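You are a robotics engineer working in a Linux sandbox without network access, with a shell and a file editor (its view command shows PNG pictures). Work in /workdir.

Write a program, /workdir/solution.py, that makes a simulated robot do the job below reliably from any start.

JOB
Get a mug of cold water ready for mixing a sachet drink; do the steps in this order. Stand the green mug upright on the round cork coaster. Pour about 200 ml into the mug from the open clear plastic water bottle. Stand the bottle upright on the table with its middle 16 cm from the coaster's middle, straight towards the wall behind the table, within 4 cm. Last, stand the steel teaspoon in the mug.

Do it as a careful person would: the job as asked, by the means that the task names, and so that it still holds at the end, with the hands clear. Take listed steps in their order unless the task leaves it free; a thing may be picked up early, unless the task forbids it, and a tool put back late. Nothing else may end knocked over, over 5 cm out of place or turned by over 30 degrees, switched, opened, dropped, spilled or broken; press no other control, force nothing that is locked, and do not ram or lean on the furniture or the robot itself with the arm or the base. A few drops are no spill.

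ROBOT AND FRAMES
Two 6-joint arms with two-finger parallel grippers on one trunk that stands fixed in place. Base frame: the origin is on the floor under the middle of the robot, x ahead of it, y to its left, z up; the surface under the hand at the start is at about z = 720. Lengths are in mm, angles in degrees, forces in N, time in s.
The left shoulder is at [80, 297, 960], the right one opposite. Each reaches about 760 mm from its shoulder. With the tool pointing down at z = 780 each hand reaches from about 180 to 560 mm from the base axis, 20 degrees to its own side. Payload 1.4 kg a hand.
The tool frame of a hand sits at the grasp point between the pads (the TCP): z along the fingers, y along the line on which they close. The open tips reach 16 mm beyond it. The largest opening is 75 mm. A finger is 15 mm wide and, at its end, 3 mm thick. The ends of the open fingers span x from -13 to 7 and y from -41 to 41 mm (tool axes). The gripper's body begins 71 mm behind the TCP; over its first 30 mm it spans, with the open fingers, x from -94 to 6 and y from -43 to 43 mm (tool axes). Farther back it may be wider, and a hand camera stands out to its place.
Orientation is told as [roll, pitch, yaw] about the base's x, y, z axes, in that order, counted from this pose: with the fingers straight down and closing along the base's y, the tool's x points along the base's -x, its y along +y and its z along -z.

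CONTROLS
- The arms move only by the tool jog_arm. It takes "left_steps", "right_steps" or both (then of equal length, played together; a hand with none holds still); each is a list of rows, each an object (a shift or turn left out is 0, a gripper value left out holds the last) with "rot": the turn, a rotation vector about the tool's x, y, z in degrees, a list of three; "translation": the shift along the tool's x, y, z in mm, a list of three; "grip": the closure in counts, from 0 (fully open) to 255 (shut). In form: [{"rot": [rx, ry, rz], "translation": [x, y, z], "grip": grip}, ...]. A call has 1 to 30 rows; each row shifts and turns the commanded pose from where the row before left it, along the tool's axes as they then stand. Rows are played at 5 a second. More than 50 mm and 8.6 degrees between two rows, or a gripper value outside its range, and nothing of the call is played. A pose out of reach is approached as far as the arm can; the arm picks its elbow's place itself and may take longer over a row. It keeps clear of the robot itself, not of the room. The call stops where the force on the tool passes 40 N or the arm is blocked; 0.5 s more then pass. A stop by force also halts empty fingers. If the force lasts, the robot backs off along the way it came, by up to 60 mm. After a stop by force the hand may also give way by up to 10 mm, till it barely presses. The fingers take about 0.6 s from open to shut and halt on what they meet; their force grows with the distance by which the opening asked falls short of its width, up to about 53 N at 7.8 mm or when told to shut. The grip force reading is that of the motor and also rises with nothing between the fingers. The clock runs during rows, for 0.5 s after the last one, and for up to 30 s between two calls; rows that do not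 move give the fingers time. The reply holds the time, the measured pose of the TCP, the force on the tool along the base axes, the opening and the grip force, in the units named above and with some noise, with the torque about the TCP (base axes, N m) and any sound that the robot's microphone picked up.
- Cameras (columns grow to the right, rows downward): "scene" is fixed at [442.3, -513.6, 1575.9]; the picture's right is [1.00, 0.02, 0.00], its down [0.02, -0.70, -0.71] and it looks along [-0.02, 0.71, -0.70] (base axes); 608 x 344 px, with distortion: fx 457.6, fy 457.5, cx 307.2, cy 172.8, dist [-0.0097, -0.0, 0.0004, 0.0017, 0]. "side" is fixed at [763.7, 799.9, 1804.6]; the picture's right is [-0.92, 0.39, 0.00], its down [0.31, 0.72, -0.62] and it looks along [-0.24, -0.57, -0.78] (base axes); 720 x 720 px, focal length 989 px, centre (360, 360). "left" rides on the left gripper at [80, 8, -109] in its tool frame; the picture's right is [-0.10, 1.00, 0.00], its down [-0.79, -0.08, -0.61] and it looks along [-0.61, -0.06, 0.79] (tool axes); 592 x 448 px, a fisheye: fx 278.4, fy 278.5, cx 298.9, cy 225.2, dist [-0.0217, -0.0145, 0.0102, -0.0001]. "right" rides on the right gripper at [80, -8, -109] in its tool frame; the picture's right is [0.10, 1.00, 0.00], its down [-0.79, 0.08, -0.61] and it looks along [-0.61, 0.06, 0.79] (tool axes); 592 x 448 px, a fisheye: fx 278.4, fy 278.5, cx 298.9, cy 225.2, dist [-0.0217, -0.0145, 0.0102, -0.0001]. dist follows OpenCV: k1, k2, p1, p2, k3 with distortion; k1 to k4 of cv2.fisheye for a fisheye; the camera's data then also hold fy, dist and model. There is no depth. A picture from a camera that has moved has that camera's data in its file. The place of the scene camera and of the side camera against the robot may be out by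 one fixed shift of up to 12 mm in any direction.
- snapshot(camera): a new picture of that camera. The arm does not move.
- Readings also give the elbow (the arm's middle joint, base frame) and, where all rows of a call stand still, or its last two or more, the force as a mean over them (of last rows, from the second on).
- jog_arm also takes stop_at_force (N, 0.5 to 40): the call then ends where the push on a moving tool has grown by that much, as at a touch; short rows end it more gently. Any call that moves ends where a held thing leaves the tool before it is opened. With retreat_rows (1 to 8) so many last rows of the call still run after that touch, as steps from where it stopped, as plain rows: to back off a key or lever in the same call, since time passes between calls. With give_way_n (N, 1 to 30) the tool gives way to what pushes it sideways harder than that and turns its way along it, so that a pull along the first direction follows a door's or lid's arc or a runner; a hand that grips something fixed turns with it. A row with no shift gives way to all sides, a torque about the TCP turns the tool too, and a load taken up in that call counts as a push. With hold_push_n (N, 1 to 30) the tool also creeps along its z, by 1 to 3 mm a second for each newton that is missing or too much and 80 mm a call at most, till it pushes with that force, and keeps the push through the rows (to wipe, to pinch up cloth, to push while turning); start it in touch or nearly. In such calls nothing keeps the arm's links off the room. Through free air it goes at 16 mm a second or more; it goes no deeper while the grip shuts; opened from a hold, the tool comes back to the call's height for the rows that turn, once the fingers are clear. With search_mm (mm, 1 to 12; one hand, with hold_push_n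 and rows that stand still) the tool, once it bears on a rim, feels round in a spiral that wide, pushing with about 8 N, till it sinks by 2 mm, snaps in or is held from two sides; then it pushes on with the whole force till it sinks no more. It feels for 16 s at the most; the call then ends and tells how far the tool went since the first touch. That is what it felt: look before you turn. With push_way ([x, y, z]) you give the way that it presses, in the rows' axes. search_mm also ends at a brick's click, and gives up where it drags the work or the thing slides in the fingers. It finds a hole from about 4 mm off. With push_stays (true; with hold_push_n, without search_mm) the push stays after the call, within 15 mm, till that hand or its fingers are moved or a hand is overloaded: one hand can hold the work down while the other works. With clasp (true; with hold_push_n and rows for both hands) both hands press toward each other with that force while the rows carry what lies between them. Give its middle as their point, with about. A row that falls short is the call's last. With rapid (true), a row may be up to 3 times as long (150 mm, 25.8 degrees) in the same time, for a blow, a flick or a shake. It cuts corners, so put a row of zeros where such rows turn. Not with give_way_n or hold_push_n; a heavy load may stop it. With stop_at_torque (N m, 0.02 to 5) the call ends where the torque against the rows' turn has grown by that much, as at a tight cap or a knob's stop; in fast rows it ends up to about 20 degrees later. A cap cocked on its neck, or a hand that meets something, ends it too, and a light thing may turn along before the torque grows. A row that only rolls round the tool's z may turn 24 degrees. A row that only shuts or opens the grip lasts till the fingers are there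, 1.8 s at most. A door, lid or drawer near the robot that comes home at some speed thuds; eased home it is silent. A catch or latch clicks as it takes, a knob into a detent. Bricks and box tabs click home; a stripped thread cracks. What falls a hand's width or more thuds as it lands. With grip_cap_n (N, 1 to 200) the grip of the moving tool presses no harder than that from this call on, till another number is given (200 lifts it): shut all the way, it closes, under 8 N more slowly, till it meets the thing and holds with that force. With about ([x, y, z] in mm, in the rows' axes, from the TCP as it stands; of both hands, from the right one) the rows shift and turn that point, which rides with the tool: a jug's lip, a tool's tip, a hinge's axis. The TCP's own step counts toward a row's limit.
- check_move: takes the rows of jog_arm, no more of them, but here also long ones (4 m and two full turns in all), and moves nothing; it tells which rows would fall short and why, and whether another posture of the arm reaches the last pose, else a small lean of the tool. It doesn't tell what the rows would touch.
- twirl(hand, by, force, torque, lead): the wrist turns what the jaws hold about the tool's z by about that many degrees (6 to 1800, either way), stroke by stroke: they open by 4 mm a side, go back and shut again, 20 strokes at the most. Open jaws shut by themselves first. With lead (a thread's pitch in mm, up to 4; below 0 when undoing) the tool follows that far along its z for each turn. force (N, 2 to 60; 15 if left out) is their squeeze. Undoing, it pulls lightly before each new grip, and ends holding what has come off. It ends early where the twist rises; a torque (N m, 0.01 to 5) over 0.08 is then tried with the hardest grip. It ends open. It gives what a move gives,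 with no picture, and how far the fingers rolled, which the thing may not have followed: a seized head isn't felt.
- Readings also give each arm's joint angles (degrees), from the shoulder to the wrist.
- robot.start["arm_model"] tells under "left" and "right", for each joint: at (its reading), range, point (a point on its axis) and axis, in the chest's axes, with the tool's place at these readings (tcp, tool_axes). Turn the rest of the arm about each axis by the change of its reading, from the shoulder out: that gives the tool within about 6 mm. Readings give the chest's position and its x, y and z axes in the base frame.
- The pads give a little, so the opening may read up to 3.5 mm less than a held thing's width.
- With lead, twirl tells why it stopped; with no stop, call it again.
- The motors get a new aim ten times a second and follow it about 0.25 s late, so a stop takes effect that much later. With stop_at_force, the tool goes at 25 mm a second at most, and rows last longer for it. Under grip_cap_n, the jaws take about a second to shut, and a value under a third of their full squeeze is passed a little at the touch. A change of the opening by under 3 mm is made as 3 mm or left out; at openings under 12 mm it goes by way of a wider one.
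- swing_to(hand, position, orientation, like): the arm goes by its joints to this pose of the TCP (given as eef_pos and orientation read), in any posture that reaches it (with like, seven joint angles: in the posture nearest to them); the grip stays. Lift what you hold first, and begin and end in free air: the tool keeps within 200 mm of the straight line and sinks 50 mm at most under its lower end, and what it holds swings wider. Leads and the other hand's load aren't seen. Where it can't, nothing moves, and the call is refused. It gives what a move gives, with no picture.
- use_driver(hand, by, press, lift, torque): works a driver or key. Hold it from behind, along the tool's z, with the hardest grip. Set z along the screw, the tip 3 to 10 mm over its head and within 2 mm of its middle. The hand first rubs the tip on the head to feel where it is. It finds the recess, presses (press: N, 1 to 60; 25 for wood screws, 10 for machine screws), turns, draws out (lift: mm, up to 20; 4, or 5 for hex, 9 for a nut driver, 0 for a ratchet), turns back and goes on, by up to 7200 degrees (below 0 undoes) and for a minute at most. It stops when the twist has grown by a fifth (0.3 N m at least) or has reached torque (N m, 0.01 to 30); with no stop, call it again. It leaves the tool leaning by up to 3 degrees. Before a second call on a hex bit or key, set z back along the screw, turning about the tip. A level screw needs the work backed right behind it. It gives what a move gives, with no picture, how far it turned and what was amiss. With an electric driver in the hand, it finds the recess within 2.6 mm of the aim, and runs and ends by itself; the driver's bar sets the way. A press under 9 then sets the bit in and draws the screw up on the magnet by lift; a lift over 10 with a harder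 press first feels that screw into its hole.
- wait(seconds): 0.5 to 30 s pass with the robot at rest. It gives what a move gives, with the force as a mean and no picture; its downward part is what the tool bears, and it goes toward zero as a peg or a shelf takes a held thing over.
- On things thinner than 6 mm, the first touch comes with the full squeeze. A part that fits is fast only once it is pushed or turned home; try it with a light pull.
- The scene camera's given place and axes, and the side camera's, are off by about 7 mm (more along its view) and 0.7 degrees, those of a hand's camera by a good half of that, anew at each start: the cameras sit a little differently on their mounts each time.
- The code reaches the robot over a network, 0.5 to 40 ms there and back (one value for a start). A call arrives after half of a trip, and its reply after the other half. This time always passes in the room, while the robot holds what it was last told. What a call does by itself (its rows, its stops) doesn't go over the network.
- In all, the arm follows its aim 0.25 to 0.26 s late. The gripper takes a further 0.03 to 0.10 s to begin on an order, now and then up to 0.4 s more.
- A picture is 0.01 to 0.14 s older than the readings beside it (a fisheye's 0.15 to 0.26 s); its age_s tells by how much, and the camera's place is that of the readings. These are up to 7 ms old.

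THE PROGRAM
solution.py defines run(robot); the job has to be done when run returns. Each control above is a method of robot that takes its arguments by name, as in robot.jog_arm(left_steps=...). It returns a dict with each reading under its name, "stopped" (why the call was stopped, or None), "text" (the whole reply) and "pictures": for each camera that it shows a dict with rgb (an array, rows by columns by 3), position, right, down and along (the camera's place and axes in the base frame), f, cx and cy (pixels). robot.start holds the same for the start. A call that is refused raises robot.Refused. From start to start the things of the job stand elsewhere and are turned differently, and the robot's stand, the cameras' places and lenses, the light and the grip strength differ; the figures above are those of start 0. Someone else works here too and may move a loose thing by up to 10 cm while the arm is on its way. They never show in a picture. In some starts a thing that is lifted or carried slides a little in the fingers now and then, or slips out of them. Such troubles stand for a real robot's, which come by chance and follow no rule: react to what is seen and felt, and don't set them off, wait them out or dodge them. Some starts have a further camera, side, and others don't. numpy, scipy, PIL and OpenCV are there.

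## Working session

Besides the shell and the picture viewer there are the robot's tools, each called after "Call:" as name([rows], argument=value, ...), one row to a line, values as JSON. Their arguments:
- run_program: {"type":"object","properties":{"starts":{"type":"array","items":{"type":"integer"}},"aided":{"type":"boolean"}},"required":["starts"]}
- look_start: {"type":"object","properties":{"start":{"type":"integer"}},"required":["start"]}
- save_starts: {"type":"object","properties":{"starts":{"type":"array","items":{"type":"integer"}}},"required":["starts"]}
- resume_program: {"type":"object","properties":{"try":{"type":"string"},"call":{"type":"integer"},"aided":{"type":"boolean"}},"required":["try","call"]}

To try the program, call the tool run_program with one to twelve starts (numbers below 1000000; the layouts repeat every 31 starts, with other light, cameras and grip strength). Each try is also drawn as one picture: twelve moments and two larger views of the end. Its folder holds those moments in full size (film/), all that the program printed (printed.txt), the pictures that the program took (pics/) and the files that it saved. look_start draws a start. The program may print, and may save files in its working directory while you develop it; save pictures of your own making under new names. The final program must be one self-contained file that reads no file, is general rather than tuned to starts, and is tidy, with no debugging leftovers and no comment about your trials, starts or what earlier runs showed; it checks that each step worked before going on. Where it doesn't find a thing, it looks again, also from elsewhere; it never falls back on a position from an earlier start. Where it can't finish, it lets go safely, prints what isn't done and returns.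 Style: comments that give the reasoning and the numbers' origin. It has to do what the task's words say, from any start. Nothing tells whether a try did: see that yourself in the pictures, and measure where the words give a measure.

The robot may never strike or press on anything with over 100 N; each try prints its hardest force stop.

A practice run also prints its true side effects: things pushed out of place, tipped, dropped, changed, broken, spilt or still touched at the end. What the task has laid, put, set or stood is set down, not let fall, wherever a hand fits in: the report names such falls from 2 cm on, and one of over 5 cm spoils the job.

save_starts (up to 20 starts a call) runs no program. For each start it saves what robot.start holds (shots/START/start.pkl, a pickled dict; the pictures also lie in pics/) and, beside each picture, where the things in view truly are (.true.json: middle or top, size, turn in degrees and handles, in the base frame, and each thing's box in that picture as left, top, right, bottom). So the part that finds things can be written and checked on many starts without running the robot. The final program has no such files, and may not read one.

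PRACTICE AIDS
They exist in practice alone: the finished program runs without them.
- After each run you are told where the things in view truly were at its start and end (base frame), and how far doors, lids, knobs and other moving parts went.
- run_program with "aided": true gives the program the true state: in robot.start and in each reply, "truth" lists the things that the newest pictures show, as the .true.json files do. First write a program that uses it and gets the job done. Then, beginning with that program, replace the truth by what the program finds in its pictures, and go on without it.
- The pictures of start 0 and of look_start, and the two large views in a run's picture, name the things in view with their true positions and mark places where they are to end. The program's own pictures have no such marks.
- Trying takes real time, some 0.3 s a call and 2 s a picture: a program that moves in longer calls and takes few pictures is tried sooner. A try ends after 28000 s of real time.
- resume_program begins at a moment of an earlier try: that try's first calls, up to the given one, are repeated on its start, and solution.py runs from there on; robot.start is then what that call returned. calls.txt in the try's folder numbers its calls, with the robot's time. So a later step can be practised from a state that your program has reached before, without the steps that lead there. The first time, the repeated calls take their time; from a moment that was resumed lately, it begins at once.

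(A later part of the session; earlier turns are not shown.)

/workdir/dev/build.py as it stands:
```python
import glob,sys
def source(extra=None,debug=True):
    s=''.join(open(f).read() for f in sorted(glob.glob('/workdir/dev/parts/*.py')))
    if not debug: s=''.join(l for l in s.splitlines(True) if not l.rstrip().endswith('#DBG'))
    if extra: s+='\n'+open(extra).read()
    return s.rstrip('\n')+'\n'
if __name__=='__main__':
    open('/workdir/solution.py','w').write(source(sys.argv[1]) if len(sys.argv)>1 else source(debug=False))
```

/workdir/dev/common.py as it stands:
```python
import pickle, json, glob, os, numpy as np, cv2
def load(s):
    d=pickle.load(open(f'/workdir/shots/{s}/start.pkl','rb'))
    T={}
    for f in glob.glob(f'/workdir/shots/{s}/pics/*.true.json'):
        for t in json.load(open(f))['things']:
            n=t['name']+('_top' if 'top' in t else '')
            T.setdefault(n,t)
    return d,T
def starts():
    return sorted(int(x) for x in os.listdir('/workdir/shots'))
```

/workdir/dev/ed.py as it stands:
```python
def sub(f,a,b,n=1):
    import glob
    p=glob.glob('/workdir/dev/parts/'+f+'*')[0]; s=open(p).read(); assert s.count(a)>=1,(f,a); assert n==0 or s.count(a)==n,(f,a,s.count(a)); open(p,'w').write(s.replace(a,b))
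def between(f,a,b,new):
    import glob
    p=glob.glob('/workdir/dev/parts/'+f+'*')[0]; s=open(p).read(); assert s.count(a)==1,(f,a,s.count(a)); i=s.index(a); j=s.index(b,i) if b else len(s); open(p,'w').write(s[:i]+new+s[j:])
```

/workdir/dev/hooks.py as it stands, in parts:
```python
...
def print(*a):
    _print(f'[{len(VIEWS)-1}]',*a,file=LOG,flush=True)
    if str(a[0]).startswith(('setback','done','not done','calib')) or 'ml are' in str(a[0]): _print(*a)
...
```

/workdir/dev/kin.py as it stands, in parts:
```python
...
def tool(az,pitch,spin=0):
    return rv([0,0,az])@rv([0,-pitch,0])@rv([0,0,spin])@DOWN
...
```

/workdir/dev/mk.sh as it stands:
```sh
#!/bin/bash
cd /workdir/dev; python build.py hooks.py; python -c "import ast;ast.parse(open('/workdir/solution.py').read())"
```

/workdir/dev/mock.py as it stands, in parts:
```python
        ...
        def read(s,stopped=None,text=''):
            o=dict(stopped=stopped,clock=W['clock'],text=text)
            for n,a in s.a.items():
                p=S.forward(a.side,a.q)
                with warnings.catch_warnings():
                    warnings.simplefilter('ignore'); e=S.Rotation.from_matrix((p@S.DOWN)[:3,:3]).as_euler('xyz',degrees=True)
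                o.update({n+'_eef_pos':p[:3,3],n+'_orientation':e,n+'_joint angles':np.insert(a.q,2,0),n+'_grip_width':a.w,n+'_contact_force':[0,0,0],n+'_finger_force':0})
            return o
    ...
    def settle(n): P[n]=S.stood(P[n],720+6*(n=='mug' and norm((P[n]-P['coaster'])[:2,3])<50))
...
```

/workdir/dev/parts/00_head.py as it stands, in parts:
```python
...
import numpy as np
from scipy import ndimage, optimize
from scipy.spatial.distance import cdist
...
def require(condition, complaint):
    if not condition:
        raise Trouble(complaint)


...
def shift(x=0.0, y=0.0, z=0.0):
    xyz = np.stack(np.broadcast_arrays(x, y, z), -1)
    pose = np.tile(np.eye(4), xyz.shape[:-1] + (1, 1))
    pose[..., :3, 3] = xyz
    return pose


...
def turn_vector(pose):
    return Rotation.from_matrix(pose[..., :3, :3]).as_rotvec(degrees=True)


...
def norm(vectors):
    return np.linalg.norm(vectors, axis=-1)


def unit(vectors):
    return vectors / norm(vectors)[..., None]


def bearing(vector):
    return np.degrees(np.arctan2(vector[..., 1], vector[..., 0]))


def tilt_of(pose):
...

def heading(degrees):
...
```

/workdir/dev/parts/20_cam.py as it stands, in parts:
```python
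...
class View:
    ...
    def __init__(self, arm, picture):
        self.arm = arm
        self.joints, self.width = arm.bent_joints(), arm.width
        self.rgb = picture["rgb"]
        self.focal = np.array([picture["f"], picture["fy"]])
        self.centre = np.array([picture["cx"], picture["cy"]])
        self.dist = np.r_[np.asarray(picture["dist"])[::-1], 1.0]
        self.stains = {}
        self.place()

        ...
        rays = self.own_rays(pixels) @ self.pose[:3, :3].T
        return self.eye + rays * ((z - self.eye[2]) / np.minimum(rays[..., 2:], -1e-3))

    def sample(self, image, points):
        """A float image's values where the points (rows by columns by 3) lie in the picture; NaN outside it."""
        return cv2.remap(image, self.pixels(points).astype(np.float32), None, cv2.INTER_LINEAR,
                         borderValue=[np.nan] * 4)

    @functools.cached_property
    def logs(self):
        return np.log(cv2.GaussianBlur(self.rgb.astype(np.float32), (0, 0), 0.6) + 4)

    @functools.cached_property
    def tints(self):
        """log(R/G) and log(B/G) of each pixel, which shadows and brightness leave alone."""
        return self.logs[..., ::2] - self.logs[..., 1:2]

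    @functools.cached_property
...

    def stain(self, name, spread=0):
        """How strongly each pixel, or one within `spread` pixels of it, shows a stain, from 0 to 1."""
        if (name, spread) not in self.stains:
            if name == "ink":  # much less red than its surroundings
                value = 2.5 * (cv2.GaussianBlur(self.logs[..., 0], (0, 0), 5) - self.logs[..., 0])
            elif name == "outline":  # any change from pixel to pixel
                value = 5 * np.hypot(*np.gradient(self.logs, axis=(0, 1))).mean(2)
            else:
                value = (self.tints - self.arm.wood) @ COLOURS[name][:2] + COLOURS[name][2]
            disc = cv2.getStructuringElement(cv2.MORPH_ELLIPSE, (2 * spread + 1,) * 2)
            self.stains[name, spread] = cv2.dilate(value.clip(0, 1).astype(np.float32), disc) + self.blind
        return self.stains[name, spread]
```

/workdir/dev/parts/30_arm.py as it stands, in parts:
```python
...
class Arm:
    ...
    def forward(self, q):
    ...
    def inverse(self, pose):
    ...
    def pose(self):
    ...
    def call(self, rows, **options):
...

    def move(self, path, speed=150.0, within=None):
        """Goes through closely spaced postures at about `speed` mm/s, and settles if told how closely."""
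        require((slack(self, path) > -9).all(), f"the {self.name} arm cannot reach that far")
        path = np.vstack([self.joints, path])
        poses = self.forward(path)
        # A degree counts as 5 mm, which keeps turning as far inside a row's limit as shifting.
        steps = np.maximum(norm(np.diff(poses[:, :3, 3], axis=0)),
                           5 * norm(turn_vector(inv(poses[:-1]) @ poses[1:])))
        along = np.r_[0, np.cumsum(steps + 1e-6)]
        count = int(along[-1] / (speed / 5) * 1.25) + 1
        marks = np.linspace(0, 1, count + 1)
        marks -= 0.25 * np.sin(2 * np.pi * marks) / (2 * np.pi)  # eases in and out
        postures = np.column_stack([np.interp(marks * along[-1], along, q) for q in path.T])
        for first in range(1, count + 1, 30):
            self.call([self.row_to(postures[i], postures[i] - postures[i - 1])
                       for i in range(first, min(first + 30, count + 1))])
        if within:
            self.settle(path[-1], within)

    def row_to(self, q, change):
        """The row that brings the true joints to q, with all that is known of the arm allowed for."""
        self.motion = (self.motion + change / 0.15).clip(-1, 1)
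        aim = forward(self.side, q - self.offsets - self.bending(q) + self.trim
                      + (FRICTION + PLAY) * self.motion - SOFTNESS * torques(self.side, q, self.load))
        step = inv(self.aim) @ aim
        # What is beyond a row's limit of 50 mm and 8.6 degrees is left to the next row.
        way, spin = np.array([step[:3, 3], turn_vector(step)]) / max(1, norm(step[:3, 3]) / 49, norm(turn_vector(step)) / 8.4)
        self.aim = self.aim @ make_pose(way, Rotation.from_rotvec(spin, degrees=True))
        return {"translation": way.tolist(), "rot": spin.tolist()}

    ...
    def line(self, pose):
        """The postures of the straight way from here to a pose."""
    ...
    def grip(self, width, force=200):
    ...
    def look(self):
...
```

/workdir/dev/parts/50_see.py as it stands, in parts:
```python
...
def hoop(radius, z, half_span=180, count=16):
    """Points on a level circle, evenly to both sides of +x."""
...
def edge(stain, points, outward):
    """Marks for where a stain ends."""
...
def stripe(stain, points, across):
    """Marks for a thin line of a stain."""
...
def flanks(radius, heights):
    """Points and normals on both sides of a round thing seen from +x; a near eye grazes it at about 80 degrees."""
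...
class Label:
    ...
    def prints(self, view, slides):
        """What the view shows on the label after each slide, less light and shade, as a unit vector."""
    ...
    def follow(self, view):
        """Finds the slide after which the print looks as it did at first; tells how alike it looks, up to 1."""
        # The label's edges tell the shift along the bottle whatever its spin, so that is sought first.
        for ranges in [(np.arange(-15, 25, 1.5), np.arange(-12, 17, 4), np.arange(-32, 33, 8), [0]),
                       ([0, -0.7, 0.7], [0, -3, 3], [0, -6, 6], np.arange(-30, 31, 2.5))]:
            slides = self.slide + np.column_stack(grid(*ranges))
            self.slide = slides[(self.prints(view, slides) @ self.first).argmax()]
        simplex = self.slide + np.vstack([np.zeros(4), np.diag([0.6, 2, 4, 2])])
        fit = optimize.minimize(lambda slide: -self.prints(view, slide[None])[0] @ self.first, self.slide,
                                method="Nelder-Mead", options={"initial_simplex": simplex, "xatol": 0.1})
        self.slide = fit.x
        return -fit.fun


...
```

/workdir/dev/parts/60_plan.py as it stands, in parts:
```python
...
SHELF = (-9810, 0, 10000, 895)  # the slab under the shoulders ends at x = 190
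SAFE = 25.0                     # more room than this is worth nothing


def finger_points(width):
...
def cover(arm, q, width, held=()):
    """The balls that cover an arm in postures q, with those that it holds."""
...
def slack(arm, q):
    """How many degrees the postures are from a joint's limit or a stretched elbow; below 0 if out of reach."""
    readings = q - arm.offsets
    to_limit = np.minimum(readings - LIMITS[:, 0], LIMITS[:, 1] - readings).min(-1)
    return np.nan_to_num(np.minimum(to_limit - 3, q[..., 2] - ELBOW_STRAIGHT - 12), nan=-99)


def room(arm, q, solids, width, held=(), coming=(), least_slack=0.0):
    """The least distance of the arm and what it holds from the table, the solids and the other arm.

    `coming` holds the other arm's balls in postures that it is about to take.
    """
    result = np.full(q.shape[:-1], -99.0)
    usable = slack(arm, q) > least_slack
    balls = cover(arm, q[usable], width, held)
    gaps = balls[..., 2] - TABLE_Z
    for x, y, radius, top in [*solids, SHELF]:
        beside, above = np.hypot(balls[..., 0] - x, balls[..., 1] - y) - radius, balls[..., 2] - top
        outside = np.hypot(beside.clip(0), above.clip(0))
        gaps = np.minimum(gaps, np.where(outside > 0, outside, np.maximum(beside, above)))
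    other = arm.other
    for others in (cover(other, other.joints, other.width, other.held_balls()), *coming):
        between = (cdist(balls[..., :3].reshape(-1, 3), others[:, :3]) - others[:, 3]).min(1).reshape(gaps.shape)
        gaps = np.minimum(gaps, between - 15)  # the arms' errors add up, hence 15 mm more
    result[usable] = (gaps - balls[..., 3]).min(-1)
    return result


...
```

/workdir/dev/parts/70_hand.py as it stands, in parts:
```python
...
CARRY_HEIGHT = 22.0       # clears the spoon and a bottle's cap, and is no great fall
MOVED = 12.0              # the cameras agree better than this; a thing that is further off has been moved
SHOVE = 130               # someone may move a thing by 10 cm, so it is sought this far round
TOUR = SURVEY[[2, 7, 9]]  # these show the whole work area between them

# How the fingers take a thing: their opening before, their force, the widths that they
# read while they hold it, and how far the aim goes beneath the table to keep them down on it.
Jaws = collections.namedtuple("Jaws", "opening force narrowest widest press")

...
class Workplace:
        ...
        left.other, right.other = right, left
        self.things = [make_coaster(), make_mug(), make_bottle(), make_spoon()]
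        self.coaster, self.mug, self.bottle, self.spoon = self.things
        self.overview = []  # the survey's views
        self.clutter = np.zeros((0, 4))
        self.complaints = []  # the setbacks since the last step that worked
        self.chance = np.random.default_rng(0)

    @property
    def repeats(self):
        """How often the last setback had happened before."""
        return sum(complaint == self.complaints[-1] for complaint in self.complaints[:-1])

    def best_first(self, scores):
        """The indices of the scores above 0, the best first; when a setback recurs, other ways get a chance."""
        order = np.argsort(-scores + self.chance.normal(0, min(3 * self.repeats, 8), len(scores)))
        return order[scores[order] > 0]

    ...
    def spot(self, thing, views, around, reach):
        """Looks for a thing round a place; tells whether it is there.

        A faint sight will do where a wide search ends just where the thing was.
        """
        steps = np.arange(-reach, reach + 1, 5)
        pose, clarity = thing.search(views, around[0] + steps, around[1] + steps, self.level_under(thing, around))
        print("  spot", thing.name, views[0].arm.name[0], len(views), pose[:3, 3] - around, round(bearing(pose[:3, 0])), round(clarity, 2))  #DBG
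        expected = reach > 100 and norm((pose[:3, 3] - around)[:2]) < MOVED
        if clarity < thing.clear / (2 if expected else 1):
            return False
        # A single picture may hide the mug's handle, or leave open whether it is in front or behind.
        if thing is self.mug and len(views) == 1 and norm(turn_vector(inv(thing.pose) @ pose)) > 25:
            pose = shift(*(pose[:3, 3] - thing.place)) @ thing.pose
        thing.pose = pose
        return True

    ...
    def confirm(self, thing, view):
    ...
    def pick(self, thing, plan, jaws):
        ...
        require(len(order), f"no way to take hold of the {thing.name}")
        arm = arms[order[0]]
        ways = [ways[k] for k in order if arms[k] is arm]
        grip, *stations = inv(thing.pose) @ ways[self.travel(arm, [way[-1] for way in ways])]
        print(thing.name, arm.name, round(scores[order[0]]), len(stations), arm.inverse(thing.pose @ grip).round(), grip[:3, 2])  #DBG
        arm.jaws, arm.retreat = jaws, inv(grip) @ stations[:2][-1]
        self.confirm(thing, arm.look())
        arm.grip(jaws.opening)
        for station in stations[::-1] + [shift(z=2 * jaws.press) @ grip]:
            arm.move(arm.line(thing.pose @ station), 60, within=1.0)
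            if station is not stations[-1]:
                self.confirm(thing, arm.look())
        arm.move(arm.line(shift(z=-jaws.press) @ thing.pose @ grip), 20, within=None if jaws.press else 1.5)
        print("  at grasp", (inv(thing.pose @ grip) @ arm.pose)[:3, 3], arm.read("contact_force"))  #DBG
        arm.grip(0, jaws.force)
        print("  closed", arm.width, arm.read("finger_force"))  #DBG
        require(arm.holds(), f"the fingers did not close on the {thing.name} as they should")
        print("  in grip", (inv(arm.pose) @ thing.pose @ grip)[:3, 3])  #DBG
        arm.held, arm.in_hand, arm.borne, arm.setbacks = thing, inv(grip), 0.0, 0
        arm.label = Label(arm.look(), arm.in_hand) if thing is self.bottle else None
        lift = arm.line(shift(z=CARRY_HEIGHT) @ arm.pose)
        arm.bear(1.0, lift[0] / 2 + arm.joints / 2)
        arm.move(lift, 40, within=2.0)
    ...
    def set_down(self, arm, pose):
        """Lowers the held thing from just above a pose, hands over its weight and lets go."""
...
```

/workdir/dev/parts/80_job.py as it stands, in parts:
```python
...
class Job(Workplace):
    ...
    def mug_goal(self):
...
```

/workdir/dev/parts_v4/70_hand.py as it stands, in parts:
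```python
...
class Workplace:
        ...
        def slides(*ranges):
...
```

```bash
cd /workdir/dev; cp -r parts parts_v5; head -70 ../runs/017_start5/log.txt | cut -c1-170; cat cb3.py | head -40
```

```text
[-1] == look_round 0 1
[21] calibrated on 3712 matches, 0.38 px left over
[21]   spot coaster l 22 [ 0. -1.  0.] 0 0.56
[21]   spot mug l 22 [0. 0. 0.] -101 0.61
[21]   spot bottle l 22 [0. 0. 0.] 0 0.61
[21]   spot spoon l 22 [0. 0. 0.] 100 0.74
[21] == place_mug 98 45
[21] mug right 51 1 [18. 69. 47. 27. 87. -3.] [-0.3  0.5 -0.8]
[22]   spot mug r 1 [ 87.  -18.5  -0.5] -97 0.73
[22] setback: the mug has been moved
[22] == sort_out 137 46
[22] == look_round 141 46
[22] setback: the right arm was stopped: stopped in row 19 (right hand): the arm was blocked; the commanded pose is now the measured one
[22] == sort_out 146 46
[22] == look_round 146 46
[28]   spot coaster l 6 [-1.   0.5  0. ] 0 0.58
[28]   spot mug l 6 [-4.2 -3.6  0.5] -102 0.48
[28]   spot bottle l 6 [ 0.  -0.5  0. ] 0 0.69
[28]   spot spoon l 6 [-0.7 -1.1  0. ] 100 0.75
[28] == place_mug 176 49
[28] setback: the right arm was stopped: stopped in row 23 (right hand): the arm was blocked; the commanded pose is now the measured one
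[28] == sort_out 184 49
[28] == look_round 185 49
[34]   spot coaster l 6 [-0.5  0.   0. ] 0 0.6
[34]   spot mug l 6 [-1.   0.2  0. ] -100 0.53
[34]   spot bottle l 6 [0.  0.5 0. ] 0 0.67
[34]   spot spoon l 6 [0. 0. 0.] 100 0.73
[34] == place_mug 219 51
[34] mug right 48 1 [16. 78. 41. -1. 98.  4.] [-0.3  0.8 -0.5]
[35]   spot mug r 1 [ 8.2  1.7 -2. ] -101 0.77
[36]   spot mug r 1 [11.7  3.7 -3. ] -101 0.7
[36] setback: the mug has been moved
[36] == sort_out 240 52
[36] == look_round 244 52
[36] setback: the right arm was stopped: stopped in row 22 (right hand): the arm was blocked; the commanded pose is now the measured one
[36] == sort_out 250 53
[36] == look_round 250 53
[42]   spot coaster r 6 [0.5 0.  0. ] 0 0.58
[42]   spot mug r 6 [-20.   -4.5   5. ] -101 0.54
[42]   spot bottle r 6 [0.5 0.  0. ] 0 0.67
[42]   spot spoon r 6 [0. 0. 0.] 100 0.79
[42] == place_mug 279 54
[42] mug right 48 1 [16. 78. 41. -1. 98.  5.] [-0.3  0.8 -0.5]
[43]   spot mug r 1 [ 7.9  2.  -1. ] -100 0.76
[44]   spot mug r 1 [ 9.2  3.6 -4.5] -102 0.71
[44] setback: the right arm cannot reach that far
[44] == sort_out 301 55
[44] == look_round 305 55
[44] setback: the right arm was stopped: stopped in row 22 (right hand): the arm was blocked; the commanded pose is now the measured one
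[44] == sort_out 311 56
[44] == look_round 311 56
[64]   spot coaster r 20 [0.5 0.  0. ] 0 0.58
[64]   spot mug r 20 [-16.2  -5.8   5.5] -101 0.52
[64]   spot bottle r 20 [-0.5  0.   0. ] 0 0.6
[64]   spot spoon r 20 [-0.2  1.   0. ] 100 0.77
[64] == place_mug 386 63
[64] mug right 47 1 [16. 79. 40. -0. 98.  4.] [-0.3  0.8 -0.5]
[65]   spot mug r 1 [ 8.6  0.4 -1. ] -101 0.77
[66]   spot mug r 1 [14.7  5.5 -3. ] -102 0.69
[66] setback: the mug has been moved
[66] == sort_out 415 65
[66] == look_round 419 65
[86]   spot coaster l 20 [ 0.  -0.5  0. ] 0 0.55
[86]   spot mug l 20 [-23.2  -6.3   4. ] -102 0.46
[86]   spot bottle l 20 [ 0.5 -0.5  0. ] 0 0.61
[86]   spot spoon l 20 [-0.  0.  0.] 100 0.77
[86] == place_mug 499 74
[86] mug right 47 1 [16. 79. 40. -0. 98.  4.] [-0.3  0.8 -0.5]
[87]   spot mug r 1 [ 8.1  0.5 -1.5] -100 0.74
[88]   spot mug r 1 [ 6.3  7.1 -3. ] -103 0.69
from cb import *
def variant(foot,nout,nf=6,r=29,z=1.5):
    th=make_bottle()
    heights=np.r_[20:112:10, 140:186:7.5] if nout==0 else np.r_[20:60:10, 140:186:7.5] if nout==1 else np.r_[15:60:7.5,145:186:10]
    sides,outward=flanks(np.interp(heights,[135,190],[32,12]),heights)
    th.below=th.below[:4]+([stripe('outline',sides,outward)] if nout<3 else [])
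    if foot: th.below+=[edge('grey',hoop(r,z,80,foot),unit(hoop(1,-0.7,80,foot))),edge('grey',*flanks(31,[5,9]))]
    return th
for a in eval(sys.argv[1]):
    print(a); summ(bench(variant(*a)))
```

```bash
cd /workdir/dev; cat w1.py w2.py w3.py; cat ../runs/017_start16/log.txt | cut -c1-150 | tail -50; ls ../runs/017_start16 ../runs/017_start16/pics | head -30
```

```text
from lab import *
rim=Thing("rim",0,[(0,39,95)],[(0,0,48,39)],[hoop(39,0)],facing=[edge("grey",hoop(38,95,count=24),hoop(1,0,count=24))])
def fit(v,m):
    steps=np.arange(-15,16,3)
    poses=rim.ranked([v],shift(*grid(m[0]+steps,m[1]+steps,[726])),4.0)
    p=poses[0]
    for st in (1,0.5,0.2):
        for _ in range(3): p=rim.ranked([v],p@shift(*grid([0,-st,st],[0,-st,st],[0])),2.0)[0]
    return p[:3,3],rim.clarity([v],p)
def wall(v,c,img):
    z=np.arange(0,95,0.5); ang=np.arange(-75,76,2.5)+bearing(c-v.eye)
    P=c+35*heading(ang)[None]+z[:,None,None]*UP
    X=v.eye+(P-v.eye)*((c[2]+95-v.eye[2])/(P[...,2:]-v.eye[2]))
    vis=(norm(X-c-95*UP)<35)&(((X-c)@unit((v.eye-c)*[1,1,0])<0)|(norm(X-c-95*UP)<32.5))
    return z,np.where(vis[...,None],v.sample(img,P),np.nan)
def prof(v,c,w=(-1,-0.25,1),span=5):
    z,W=wall(v,c,v.logs); F=W@np.array(w); n=int(span*2)
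    M=np.lib.stride_tricks.sliding_window_view(F,n,axis=0).mean(-1)
    d=M[:-n]-M[n:]; zz=z[n:n+len(d)]-0.25
    cnt=np.isfinite(d).sum(1)
    return zz,np.nansum(d.clip(-0.05,0.25),1)/np.maximum(cnt,25)
if __name__=='__main__':
  ims=[]
  for r,idx in (('014_start3',[31,33,42,44,45,46,47,48,49,52,53,54,55,56,60,61,70,76]),('014_start0',[31,32,33,41,43,47,54,59,60,61,62,64,65,66,67,68,69]),('012_start3',[36,44,48,52,56,58])):
    D,arms,V=rec(r); T=[v.truth['mug'] for v in V[30:] if 'mug' in v.truth][-1]; m=np.array(T['centre'])-19*heading(T['yaw'])
    for i in idx:
        v=V[i]; c,cl=fit(v,m); zz,p=prof(v,c); p[(zz<12)|(zz>84)]=0; k=p.argmax(); far=abs(zz-zz[k])>8
        print(r,i,'d %.0f el %.0f'%(norm(v.eye-c-95*UP),np.degrees(np.arcsin(unit(v.eye-c-95*UP)[2]))),(c-m)[:2],'%.2f'%cl,'level %.1f  %.3f next %.3f'%(zz[k],p[k],p[far].max()))
        z,W=wall(v,c,v.rgb.astype(np.float32)); im=np.uint8(np.nan_to_num(W*(220/np.nanpercentile(W,97))).clip(0,255))[::-1]; im=cv2.resize(im,(140,285))
        y=int(285-zz[k]*3); im[y,:12]=(255,0,0); ims.append(label(im,f'{i} {p[k]:.2f}'))
  mont(ims,12)
from w1 import *
import warnings; warnings.simplefilter('ignore')
ims=[]
def plot(z,curves,t):
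    im=np.full((285,260,3),255,np.uint8); im[:,130]=200
    for zz in range(0,95,10): im[284-zz*3,::5]=150
    for c,col in curves:
        ok=np.isfinite(c); line(im,np.column_stack([130+c[ok].clip(-.3,.3)*430,285-z[ok]*3]),col)
    im[:,0]=0; im[0]=0
    return label(im,t)
for r,ref,idx in (('014_start3',44,[46,47,48,55,56]),('014_start0',43,[47,60,61,67,68,69]),('012_start3',36,[44,48,52,56,58]),('014_start3',None,[60,61,70,33,32]),('014_start0',None,[32,33,43])):
    D,arms,V=rec(r); T=[v.truth['mug'] for v in V[30:] if 'mug' in v.truth][-1]; m=np.array(T['centre'])-19*heading(T['yaw'])
    if ref: v=V[ref]; c,_=fit(v,m); z,R=wall(v,c,v.logs)
    for i in idx:
        v=V[i]; c,cl=fit(v,m); z,W=wall(v,c,v.logs)
        med=lambda A: np.where(np.isfinite(A).sum(1)>8,np.nanmedian(A,1),np.nan)
        cs=[(med(W[...,2]-W[...,0]),(0,0,255))]
        if ref: Dd=W-R; cs+=[(med(Dd[...,2]-Dd[...,0]),(255,0,0)),(med(Dd[...,1])/2,(0,160,0))]
        ims.append(plot(z,cs,f'{r[1:3]}{r[-1]} {i}'))
mont(ims,6)
from lab import *
mug=make_mug()
for r,ref,idx in (('014_start3',42,[33,46,47,48,49,54,55,56,60,61,70]),('014_start0',41,[33,43,54,59,60,61,62,68,69]),('012_start3',34,[36,44,48,52,56,58])):
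    D,arms,V=rec(r); T=[v.truth['mug'] for v in V[30:] if 'mug' in v.truth][-1]; m=np.array(T['centre'])-19*heading(T['yaw'])
    st=np.arange(-20,21,5)
    def B(v):
        p,c=mug.search([v],m[0]+st,m[1]+st,726); return wall_blueness(v,p[:3,3]),p[:3,3]-m,c
    dry=B(V[ref])[0]
    for i in idx:
        b,p,c=B(V[i]); print(r[2:],i,end=''); w=water_shown(b-dry); w0=water_shown(b); print('      ',round(w),round(w0)) 
[21]   spot bottle l 22 [0. 0. 0.] 0 0.57
[21]   spot spoon l 22 [0. 0. 0.] -176 0.78
[21] == place_mug 100 50
[21] mug left 39 1 [29. 71. 46. 14. 95.  4.] [-0.7 -0.3 -0.6]
[22]   spot mug l 1 [ 5.4 -0.4 -2.5] 134 0.78
[23]   spot mug l 1 [-1.3 -0.9 -1. ] 130 0.62
[23]   at grasp [ 1.1 -0.2  0.4] [ 5.2 -3.1 -2.2]
[23]   closed 8.6 52.1
[23]   in grip [-1.5 -0.9 -0.3]
[23] watch -165 [-296.   -79.3  263.1] 67
[24]   spot coaster r 1 [-2.5 -0.5  0. ] 0 0.46
[24]   down [ 2.4 -0.9 -2.1] [-1.3  1.8  1.1]
[24]   down [ 4.1 -2.1 -0.3] [-0.7 -0.8  1.9]
[24] == look_round 178 52
[30]   spot coaster r 6 [ 1.5 -0.5  0. ] 0 0.29
[30]   spot mug r 6 [  7.2 -11.8   0. ] 96 0.67
[30]   spot bottle r 6 [-0.5  1.   0. ] 0 0.6
[30]   spot spoon r 6 [-0.5 -1.   0. ] -176 0.81
[30] == pour_water 216 55
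[30] bottle left 40 3 [ 52.  57.  81.  11. 153.  55.] [ 0.9  0.4 -0.4]
[31]   spot bottle l 1 [ 2.   0.  -2.5] 0 0.46
[32]   spot bottle l 1 [ 0.  -0.5  1. ] 0 0.47
[33]   spot bottle l 1 [-0.5  0.   0.5] 0 0.51
[34]   spot bottle l 1 [0.5 0.5 0. ] 0 0.45
[34]   at grasp [0.4 0.5 0.2] [ 1.1 -1.   0.4]
[34]   closed 56.1 18.8
[34]   in grip [-1.3 -1.1 -0.4]
[36]   hold [0.  0.  0.4 0.3] 0.93 52.1
[36] pour 0.0 -45.0 28
[36] watch -75 [  44.9 -167.6  301.8] 100
[37]   spot mug r 1 [-0.1  1.5 -1.5] 98 0.43
[38]   spot mug r 1 [-0.5  0.5  0.5] 98 0.44
[38]    step 18.0 0.022
[38]   tilt 0.0 0.0 water 0
[39]   hold [-0.2  0.3 -0.5  0.3] 0.87 52.1
[40]   spot mug r 1 [-0.7  1.9 -3.5] 98 0.47
[40]    step 22.5 0.022
[40]   tilt 44.4 44.7 water 0
[41]   hold [-0.3  0.4 -0.9  0.7] 0.77 52.1
[42]   spot mug r 1 [ 1.7 -1.8  1.5] 98 0.46
[42]    step 23.5 0.07
[42]   tilt 69.7 69.9 water 71
[43]   hold [-1.   1.4 -1.9  0.5] 0.82 52.1
[44]   spot mug r 1 [-1.1  1.4 -1. ] 97 0.47
[44]    step 22.5 0.065
[44]   tilt 71.5 71.3 water 67
[45]   hold [-1.   1.3 -1.8  0.5] 0.84 52.1
[46]   spot mug r 1 [-0.2 -0.5  2.5] 98 0.47
[46]    step 22.0 0.085
[46]   tilt 74.1 73.8 water 65
../runs/017_start16:
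calls.txt
film
film.png
log.txt
pics
printed.txt
solution.py

../runs/017_start16/pics:
000_left.json
000_left.png
000_right.json
000_right.png
000_scene.json
000_scene.png
000_side.json
000_side.png
006_left.json
006_left.png
010_left.json
010_left.png
013_left.json
013_left.png
017_left.json
017_left.png
021_left.json
021_left.png
024_left.json
024_left.png
```

```bash
cd /workdir/dev; cat a10.py; for r in 015_start1 015_start2 016_start0 016_start1 016_start2 016_start5 017_start0 017_start7 017_start12 017_start13; do echo $r; grep -E "^\S+ mug (left|right)" ../runs/$r/log.txt; grep -A12 "== place_mug" ../runs/$r/log.txt | grep -E "down"|tail -1;  grep -A16 "== place_mug" ../runs/$r/log.txt | grep -E "spot mug . [2-9]"; done
```

```text
from lab import *
r=sys.argv[1]; D=pickle.load(open(f'/workdir/runs/{r}/rec.pkl','rb')); Vs=D['views']; L=[l for l in D['log'] if l[0]=='jog_arm']
for i,v in enumerate(Vs):
    if v.get('other') and v['other'][0]=='mug':
        k=[j for j,c in enumerate(D['calls']) if c['held']=='mug' and c['clock']<=v['clock']][-1]; c=D['calls'][k]
        tool=c['pose']; hd=bearing(tool[:3,2]); F=turn('z',-hd)[:3,:3]; goal=Vs[i+1]['things']['mug']@inv(c['in_hand'])
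        print('---',c['read'])
        for j in range(k,k+22):
            d=D['calls'][j]
            if d['name']!=c['name']: continue
            m=tr(L[j][2].get('truth')).get('mug')
            print(d['n'],d['held'],d['width'],F@(d['pose']-goal)[:3,3],F@Rotation.from_matrix(d['pose'][:3,:3]@goal[:3,:3].T).as_rotvec(degrees=True),'aim-read',d['aim']-d['read'],d['force'],m and (m['centre'],m['yaw'],m['tilt']))
            if d['width']>70: break
015_start1
015_start2
016_start0
[21] mug left 51 1 [21. 55. 72. 16. 89. -2.] [-0.5 -0.3 -0.8]
[27]   down [ 2.  -1.8 -1.3] [ 0.7 -0.4  2.4]
[33]   spot mug r 6 [ 3.2 -2.7  0. ] 107 0.73
016_start1
[21] mug left 52 1 [15. 50. 76. 29. 87. -7.] [-0.1  0.4 -0.9]
[27]   down [ 2.  -2.5  5. ] [-4.5  3.5  8.2]
[33]   spot mug r 6 [ 4.1 -3.1  0. ] -138 0.59
016_start2
[21] mug left 34 1 [28. 82. 33.  4. 82. -4.] [-0.7  0.5 -0.5]
[39] mug right 51 1 [36. 60. 60. 22. 94.  5.] [-0.5 -0.4 -0.8]
[45]   down [2.7 0.7 2.1] [-0.1 -0.3 -0.5]
[33]   spot mug r 6 [24.3 -7.5  0. ] -80 0.59
[51]   spot mug l 6 [ 2.2 -3.   0. ] 170 0.62
016_start5
[21] mug right 50 1 [19. 60. 69.  1. 93.  3.] [-0.3  0.7 -0.6]
[27]   down [4.1 1.9 0.7] [-2.5 -1.   4.3]
[33]   spot mug r 6 [4.  0.5 0. ] -86 0.73
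017_start0
[21] mug left 50 1 [ 23.  61.  60.  24. 104.  19.] [-0.3 -0.5 -0.8]
[24]   down [ 1.7 -1.   0.9] [ 1.4 -1.   3.6]
[30]   spot mug r 6 [ 1.7 -3.5  0. ] 96 0.69
017_start7
[21] mug left 52 1 [ 8. 50. 76. 29. 90.  1.] [ 0.4 -0.1 -0.9]
[24]   down [ 1.8 -0.9  0.1] [ 1.8 -0.9  4.1]
[30]   spot mug r 6 [2.6 0.8 0. ] -9 0.73
017_start12
[21] mug right 51 1 [13. 62. 55. 25. 84. -8.] [ 0.6  0.1 -0.8]
[24]   down [ 2.5  0.7 -4.2] [-1.5 -1.6  2.5]
[30]   spot mug l 6 [3.8 0.9 0. ] 32 0.59
017_start13
[21] mug left 26 1 [25. 81. 34.  4. 99.  5.] [-0.9  0.  -0.5]
[36] mug left 48 1 [ 17.  59.  65.  19.  54. -38.] [-0.4  0.7 -0.6]
[39]   down [ 5.8 -1.5  1.4] [0.2 0.3 2.9]
[30]   spot mug l 6 [ 29.2 -11.3   0. ] 45 0.53
[45]   spot mug r 6 [13.2 -1.   0. ] -138 0.59
```

```bash
cd /workdir/dev; cat > e1.py <<'EOF'
from ed import *
# memory
sub('20','''        self.stains = {}
''','')
sub('20','''    @functools.cached_property
    def tints(self):''','''    @property
    def tints(self):''')
between('20','    def stain(self, name, spread=0):',None,'''    @functools.lru_cache(maxsize=120)  # enough for one search in all the survey's views
    def stain(self, name, spread=0):
        """How strongly each pixel, or one within `spread` pixels of it, shows a stain, from 0 to 1."""
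        if name == "ink":  # much less red than its surroundings
            value = 2.5 * (cv2.GaussianBlur(self.logs[..., 0], (0, 0), 5) - self.logs[..., 0])
        elif name == "outline":  # any change from pixel to pixel
            value = 5 * np.hypot(*np.gradient(self.logs, axis=(0, 1))).mean(2)
        else:
            value = (self.tints - self.arm.wood) @ COLOURS[name][:2] + COLOURS[name][2]
        disc = cv2.getStructuringElement(cv2.MORPH_ELLIPSE, (2 * spread + 1,) * 2)
        return cv2.dilate(value.clip(0, 1).astype(np.float32), disc) + self.blind
''')
sub('50','''            self.slide = slides[(self.prints(view, slides) @ self.first).argmax()]
''','''            likeness = np.concatenate([self.prints(view, part) @ self.first for part in np.array_split(slides, 20)])
            self.slide = slides[likeness.argmax()]
''')
# smooth moves
between('30','    def move(self, path','    def row_to','''    def pace(self, path, speed):
        """The postures that a path passes every fifth of a second, at up to `speed` mm/s."""
        poses = self.forward(path)
        # A degree of the tool counts as 5 mm, which keeps turning as far inside a row's limit as
        # shifting. So does a degree of a big joint: near full stretch these outrun the tool.
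        steps = np.max([norm(np.diff(poses[:, :3, 3], axis=0)), 5 * norm(np.diff(path[:, :3], axis=0)),
                        5 * norm(turn_vector(inv(poses[:-1]) @ poses[1:]))], 0)
        along = np.r_[0, np.cumsum(steps + 1e-6)]
        marks = np.linspace(0, along[-1], int(along[-1] / 8) + 3)
        posture_at = interpolate.make_interp_spline(along, path, k=1)
        # The soft arm lags and swings if its speed changes by over 30 mm/s at once, at an
        # end or a corner, or by over 250 mm/s in a second.
        ways = np.pad(5 * np.diff(posture_at(marks)[:, :3], axis=0) / marks[1], ((1, 1), (0, 0)))
        limits = 30 / norm(np.diff(ways, axis=0)).clip(30 / speed)
        speeds = np.sqrt((limits ** 2 + 2 * 250 * abs(marks - marks[:, None])).min(1))
        times = np.r_[0, np.cumsum(2 * marks[1] / (speeds[1:] + speeds[:-1]))]
        return posture_at(np.interp(np.linspace(0, times[-1], int(5 * times[-1]) + 2), times, marks))

    def move(self, path, speed=150.0, within=None):
        """Goes through closely spaced postures, and settles on the last if told how closely."""
        require((slack(self, path) > -9).all(), f"the {self.name} arm cannot reach that far")
        postures = self.pace(np.vstack([self.joints, path]), speed)
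        if len(postures) > 31:  # more rows than a call takes, so it stops gently half-way
            for half in np.array_split(postures[1:], 2):
                self.move(half, speed)
        else:
            self.call([self.row_to(q, q - last) for last, q in itertools.pairwise(postures)])
        if within:
            self.settle(path[-1], within)

''')
sub('00','from scipy import ndimage, optimize','from scipy import interpolate, ndimage, optimize')
# stretched elbow
sub('60','''    """How many degrees the postures are from a joint's limit or a stretched elbow; below 0 if out of reach."""
''','''    """How many degrees the postures are from a joint's limit or a stretched elbow; below 0 if out of reach.

    The elbow's degrees count for less, since a nearly straight arm may reach up to 2 cm less far than it reads.
    """
''')
sub('60','q[..., 2] - ELBOW_STRAIGHT - 12), nan=-99)','0.6 * (q[..., 2] - LEAST_ELBOW)), nan=-99)')
sub('60','''SAFE = 25.0                     # more room than this is worth nothing
''','''SAFE = 25.0                     # more room than this is worth nothing
LEAST_ELBOW = ELBOW_STRAIGHT + 12  # gives up only 3 mm of reach
''')
sub('60','''def room(arm, q''','''def drawn_in(arm, pose, leeway):
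    """The pose, brought up to `leeway` mm nearer to the shoulder if it is just too far away."""
    inward = heading(bearing([60, 300 * arm.side, 0] - pose[:3, 3]))
    poses = shift(*np.outer(inward, np.arange(leeway + 1))) @ pose
    return poses[np.argmax(arm.inverse(poses)[:, 2] > LEAST_ELBOW)]


def room(arm, q''')
sub('70','''MOVED = 12.0              # the cameras agree better than this; a thing that is further off has been moved
''','''AGREEMENT = 12.0          # the cameras mostly agree better than this
MOVED = 25.0              # a thing that is further off than this has been moved
''')
sub('70','''norm((pose[:3, 3] - around)[:2]) < MOVED''','''norm((pose[:3, 3] - around)[:2]) < AGREEMENT''')
sub('70','''# How the fingers take a thing: their opening before, their force, the widths that they
# read while they hold it, and how far the aim goes beneath the table to keep them down on it.
Jaws = collections.namedtuple("Jaws", "opening force narrowest widest press")''','''# How the fingers take a thing: their opening before, their force, the widths that they read
# while they hold it, how far the aim goes beneath the table to keep them down on it against
# the joints' friction, and how far short of their place they may stay.
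Jaws = collections.namedtuple("Jaws", "opening force narrowest widest press leeway")''')
between('70','        for station in stations[::-1] + [shift','        arm.grip(0, jaws.force)','''        for station in stations[::-1] + [shift(z=jaws.press) @ grip]:
            goal = drawn_in(arm, thing.pose @ station, jaws.leeway)
            arm.move(arm.line(goal), 60, within=1.0)
            if station is not stations[-1]:
                self.confirm(thing, arm.look())
        goal = drawn_in(arm, thing.pose @ grip, jaws.leeway)
        arm.move(arm.line(shift(z=-jaws.press) @ goal), 20, within=None if jaws.press else 1.5)
        print("  at grasp", (inv(thing.pose @ grip) @ arm.pose)[:3, 3], arm.read("contact_force"))  #DBG
''')
EOF
grep -n "for station in" -A6 parts/70_hand.py
```

```text
209:        for station in stations[::-1] + [shift(z=2 * jaws.press) @ grip]:
210-            arm.move(arm.line(thing.pose @ station), 60, within=1.0)
211-            if station is not stations[-1]:
212-                self.confirm(thing, arm.look())
213-        arm.move(arm.line(shift(z=-jaws.press) @ thing.pose @ grip), 20, within=None if jaws.press else 1.5)
214-        print("  at grasp", (inv(thing.pose @ grip) @ arm.pose)[:3, 3], arm.read("contact_force"))  #DBG
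215-        arm.grip(0, jaws.force)
```

```bash
cd /workdir/dev; cat >> e1.py <<'EOF'
sub('70','''        arm.held, arm.in_hand, arm.borne, arm.setbacks = thing, inv(grip), 0.0, 0
''','''        arm.held, arm.in_hand, arm.borne, arm.setbacks = thing, inv(goal) @ thing.pose, 0.0, 0
''')
sub('80','Jaws(48, 200, 1.5, 20, 0)','Jaws(48, 200, 1.5, 20, 0, 15)')
sub('80','''# The bottle is thin, so it gets half the full squeeze. It is taken as near its weight's
# middle as the camera under the hand and the palm behind its neck allow.
BOTTLE_JAWS = Jaws(OPENING, 25, 48, 70, 0)''','''# The bottle is thin and keeps a dent from about 22 N on; 16 N are four times its weight. It is
# taken as near its weight's middle as the camera under the hand and the palm behind its neck allow.
BOTTLE_JAWS = Jaws(OPENING, 16, 48, 70, 0, 4)''')
sub('80','Jaws(30, 200, 1, 14, 4)','Jaws(30, 200, 1, 14, 12, 3)')
sub('80','''        self.set_down(arm, shift(*(self.mug_goal() - pose[:3, 3])) @ pose)
''','''        # The more the hand is pitched, the more the mug's foot swings away from it, where it then stays.
        swing = np.interp(180 - tilt_of(arm.in_hand), [38, 50, 62], [4, 9, 18]) * heading(bearing(arm.pose[:3, 2]))
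        self.set_down(arm, shift(*(self.mug_goal() - swing - pose[:3, 3])) @ pose)
''')
sub('50','heights = np.r_[20:112:10, 140:186:7.5]','heights = np.r_[20:60:10, 140:186:7.5]')
sub('50','''                        stripe("outline", sides, outward)])''','''                        stripe("outline", sides, outward), edge("grey", *flanks(31, [5, 9])),
                        edge("grey", hoop(28, 1, 80, 12), unit(hoop(1, -0.7, 80, 12)))])''')
sub('50','''    # From above, the label and the foot show grey against the table. From below, the grey
    # wall is behind it, and only the outline tells its sides.''','''    # The foot shows grey against the table, and so does the label from above. From below,
    # the grey wall is behind the bottle, and only the outline tells its sides.''')
sub('40','[-7, 34, 21, 79, 54, -72]','[-7, 24, 45, 65, 54, -72]')
EOF
python e1.py && python - <<'EOF'
from lab import *
class A: pass
a=A(); a.side=1; a.base=np.eye(4)
for q in list(SURVEY)+[np.array([-7, 34, 21, 79, 54, -72.])]:
    c=cover(a,q,75); p=forward(1,q); print(q,p[:3,3].round(),p[:3,2].round(2),(c[:,2]-c[:,3]).min().round())
EOF
```

```text
[-36.   0.  93.  69.  72. -44.] [ 326.  466. 1032.] [ 0.42 -0.08 -0.9 ] 1014.0
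[-29.  10.  61.  77.  74. -59.] [ 404.  480. 1137.] [ 0.58  0.01 -0.82] 1107.0
[-33.  30.  60.  73.  47. -75.] [ 484.  477. 1031.] [ 0.55 -0.46 -0.7 ] 1010.0
[ -7.  24.  45.  65.  54. -72.] [ 557.  297. 1173.] [ 0.65 -0.51 -0.56] 1137.0
[ 48.  13. 103.   8. 113. -52.] [ 458.    2. 1022.] [ 0.8  -0.31 -0.51] 979.0
[  10.  -10.  130.    7.   63. -106.] [ 464.  190. 1014.] [ 0.62 -0.57 -0.54] 971.0
[ 75.   3.  65.  79. 122. -50.] [ 256.   19. 1190.] [ 0.63 -0.31 -0.71] 1150.0
[ 49.  17.  76.  78. 119.  77.] [ 337.   47. 1021.] [ 0.46  0.21 -0.86] 1002.0
[ 24. -26. 137.  20. 123. 107.] [ 394.  212. 1020.] [ 0.8   0.24 -0.55] 977.0
[-23.  -2.  98.  74.  65.   6.] [ 325.  332. 1031.] [ 0.31 -0.33 -0.89] 998.0
[-30. -20. 100.  70.  90.   0.] [ 270.  421. 1080.] [ 0.43  0.25 -0.87] 1062.0
[ -7.  34.  21.  79.  54. -72.] [ 556.  297. 1197.] [ 0.65 -0.51 -0.56] 1129.0
```

```bash
cd /workdir/dev; export OMP_NUM_THREADS=1 OPENBLAS_NUM_THREADS=1; (python mock.py "range(0,31,2)" None > m1.txt 2>&1 &  /usr/bin/time -v python mock.py "range(1,31,2)" None > m2.txt 2>&1; wait); cat m1.txt; grep -v "^\s" m2.txt; grep Maximum m2.txt
```

```text
0 ok  (4, 203, 0, 9) t 349 pics 78 cpu 14  {} []
2 ok  (4, 194, 0, 9) t 439 pics 93 cpu 11  {'mug:bottle': 7} ["'place mug' has not worked out"]
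4 ok  (4, 197, 0, 9) t 349 pics 76 cpu 10  {} []
6 ok  (4, 201, 0, 9) t 347 pics 76 cpu 12  {} []
8 ok  (4, 196, 0, 9) t 343 pics 76 cpu 9  {} []
10 ok  (4, 197, 0, 9) t 427 pics 91 cpu 13  {'arms': 12} ["'place mug' has not worked out"]
12 ok  (9, 194, 0, 9) t 397 pics 86 cpu 12  {} []
14 ok  (9, 195, 0, 9) t 393 pics 84 cpu 13  {} []
16 ok  (9, 201, 0, 9) t 397 pics 86 cpu 11  {} []
18 ok  (4, 197, 0, 9) t 437 pics 93 cpu 12  {} ["'place mug' has not worked out"]
20 ok  (4, 195, 0, 9) t 342 pics 77 cpu 10  {} []
22 ok  (4, 196, 0, 9) t 339 pics 76 cpu 9  {} []
24 ok  (9, 196, 0, 9) t 400 pics 86 cpu 12  {} []
26 ok  (4, 200, 0, 9) t 340 pics 78 cpu 12  {} []
28 ok  (4, 195, 0, 9) t 396 pics 84 cpu 14  {} []
30 ok  (4, 205, 0, 9) t 354 pics 78 cpu 10  {} []
bash: line 213: /usr/bin/time: No such file or directory
```

```bash
cd /workdir/dev; ./mk.sh; cat > mon.sh <<'EOF'
#!/bin/bash
while true; do echo "$(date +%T) $(free -m | awk '/Mem/{print $3}') $(ps -eo rss,comm --sort=-rss | head -5 | tail -4 | awk '{printf "%d:%s ",$1/1024,$2}')"; sleep 5; done
EOF
chmod +x mon.sh; nohup ./mon.sh > mon.txt 2>&1 &
sleep 1; cat /workdir/dev/mon.txt
```

```text
09:04:30 335 16:python3.13 13:process_api 4:mon.sh 3:ps 
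```

Call:
run_program(starts=[16,5,24,28], aided=true)

```text
start 16: the program ran to its end; ended at 596 s after 406 calls; force stops 0; side effects: none; picture: runs/024_start16/film.png
truly, at the start (base frame, mm): mug middle [655.0, 29.0, 767.0], turned 138.0 degrees; coaster top [523.0, 69.0, 726.0], turned -90.0 degrees; water bottle middle [492.0, -39.0, 826.0], turned -158.0 degrees; pale worktable top top [627.0, -240.0, 720.0], turned -90.0 degrees; teaspoon middle [521.0, 343.0, 727.0], turned -178.0 degrees; coaster middle [523.0, 69.0, 723.0], turned -90.0 degrees; lid middle [550.0, -150.0, 726.0], turned -90.0 degrees
truly, at the end (base frame, mm): mug middle [509.0, 88.0, 773.0], turned 118.0 degrees; coaster top [523.0, 69.0, 726.0], turned -90.0 degrees; water bottle middle [680.0, 67.0, 826.0], turned -165.0 degrees; pale worktable top top [627.0, -240.0, 720.0], turned -90.0 degrees; teaspoon middle [539.0, 68.0, 797.0], turned 153.0 degrees
truly, parts that move: kettle lid turns from 0 (shut) to 78 (open) degrees: -0 at the start, -0 to -0 on the way, -0 at the end; kettle switch turns from 0 (shut) to 14 (open) degrees: 0 at the start, 0 to 0 on the way, 0 at the end
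calibrated on 2270 matches, 0.35 px left over
214 ml are in the mug
done: the mug is 4 mm off the coaster's middle, the bottle 5 mm off its place

start 5: the program ran to its end; ended at 668 s after 466 calls; force stops 0; side effects: none; picture: runs/024_start5/film.png
truly, at the start (base frame, mm): mug middle [637.0, -152.0, 767.0], turned -102.0 degrees; coaster top [464.0, -83.0, 726.0], turned -90.0 degrees; water bottle middle [504.0, -232.0, 826.0], turned -103.0 degrees; pale worktable top top [677.0, -340.0, 720.0], turned -90.0 degrees; teaspoon middle [506.0, 84.0, 727.0], turned 99.0 degrees; coaster middle [464.0, -83.0, 723.0], turned -90.0 degrees; lid middle [600.0, -250.0, 726.0], turned -90.0 degrees
truly, at the end (base frame, mm): mug middle [461.0, -98.0, 773.0], turned -90.0 degrees; coaster top [464.0, -83.0, 726.0], turned -90.0 degrees; water bottle middle [618.0, -88.0, 826.0], turned -78.0 degrees; pale worktable top top [677.0, -340.0, 720.0], turned -90.0 degrees; teaspoon middle [481.0, -88.0, 797.0], turned 153.0 degrees
truly, parts that move: kettle switch turns from 0 (shut) to 14 (open) degrees: 0 at the start, 0 to 0 on the way, 0 at the end; kettle lid turns from 0 (shut) to 78 (open) degrees: -0 at the start, -0 to -0 on the way, -0 at the end
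calibrated on 3695 matches, 0.35 px left over
214 ml are in the mug
setback: the spoon has been moved
done: the mug is 3 mm off the coaster's middle, the bottle 6 mm off its place

start 24: the program ran to its end; ended at 605 s after 412 calls; force stops 0; side effects: none; picture: runs/024_start24/film.png
truly, at the start (base frame, mm): mug middle [678.0, -35.0, 767.0], turned -31.0 degrees; coaster top [439.0, 19.0, 726.0], turned -90.0 degrees; water bottle middle [419.0, -213.0, 826.0], turned -33.0 degrees; pale worktable top top [627.0, -290.0, 720.0], turned -90.0 degrees; teaspoon middle [370.0, 194.0, 727.0], turned 13.0 degrees; coaster middle [439.0, 19.0, 723.0], turned -90.0 degrees
truly, at the end (base frame, mm): mug middle [458.0, 22.0, 773.0], turned -9.0 degrees; coaster top [439.0, 19.0, 726.0], turned -90.0 degrees; water bottle middle [597.0, 19.0, 826.0], turned -49.0 degrees; pale worktable top top [627.0, -290.0, 720.0], turned -90.0 degrees; teaspoon middle [431.0, 8.0, 795.0], turned 66.0 degrees
truly, parts that move: kettle switch turns from 0 (shut) to 14 (open) degrees: 0 at the start, 0 to 0 on the way, 0 at the end; kettle lid turns from 0 (shut) to 78 (open) degrees: -0 at the start, -0 to -0 on the way, -0 at the end
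calibrated on 3322 matches, 0.31 px left over
194 ml are in the mug
done: the mug is 7 mm off the coaster's middle, the bottle 3 mm off its place

start 28: the program ran to its end; ended at 603 s after 410 calls; force stops 0; side effects: none; picture: runs/024_start28/film.png
truly, at the start (base frame, mm): mug middle [597.0, 118.0, 767.0], turned 30.0 degrees; coaster top [418.0, 138.0, 726.0], turned -90.0 degrees; water bottle middle [422.0, -37.0, 826.0], turned -70.0 degrees; pale worktable top top [628.0, -340.0, 720.0], turned -90.0 degrees; teaspoon middle [610.0, 306.0, 727.0], turned -132.0 degrees; lid middle [550.0, -250.0, 726.0], turned -90.0 degrees; coaster middle [418.0, 138.0, 723.0], turned -90.0 degrees; kettle base middle [730.0, -480.0, 732.0], turned -90.0 degrees; kettle lid middle [830.0, -298.0, 926.0], turned to -0.0 degrees (shut 0.0, open 78.0); drink sachet middle [604.0, -649.0, 725.0], turned 82.0 degrees; electric kettle middle [830.0, -333.0, 829.0], turned -90.0 degrees; kettle switch middle [830.0, -404.0, 937.0], turned to 0.0 degrees (shut 0.0, open 14.0)
truly, at the end (base frame, mm): mug middle [426.0, 144.0, 773.0], turned 15.0 degrees; coaster top [418.0, 138.0, 726.0], turned -90.0 degrees; water bottle middle [574.0, 137.0, 826.0], turned -77.0 degrees; pale worktable top top [628.0, -340.0, 720.0], turned -90.0 degrees; teaspoon middle [416.0, 124.0, 794.0], turned 122.0 degrees
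truly, parts that move: kettle lid turns from 0 (shut) to 78 (open) degrees: -0 at the start, -0 to -0 on the way, -0 at the end; kettle switch turns from 0 (shut) to 14 (open) degrees: 0 at the start, 0 to 0 on the way, 0 at the end
calibrated on 2851 matches, 0.31 px left over
192 ml are in the mug
done: the mug is 7 mm off the coaster's middle, the bottle 4 mm off its place
```

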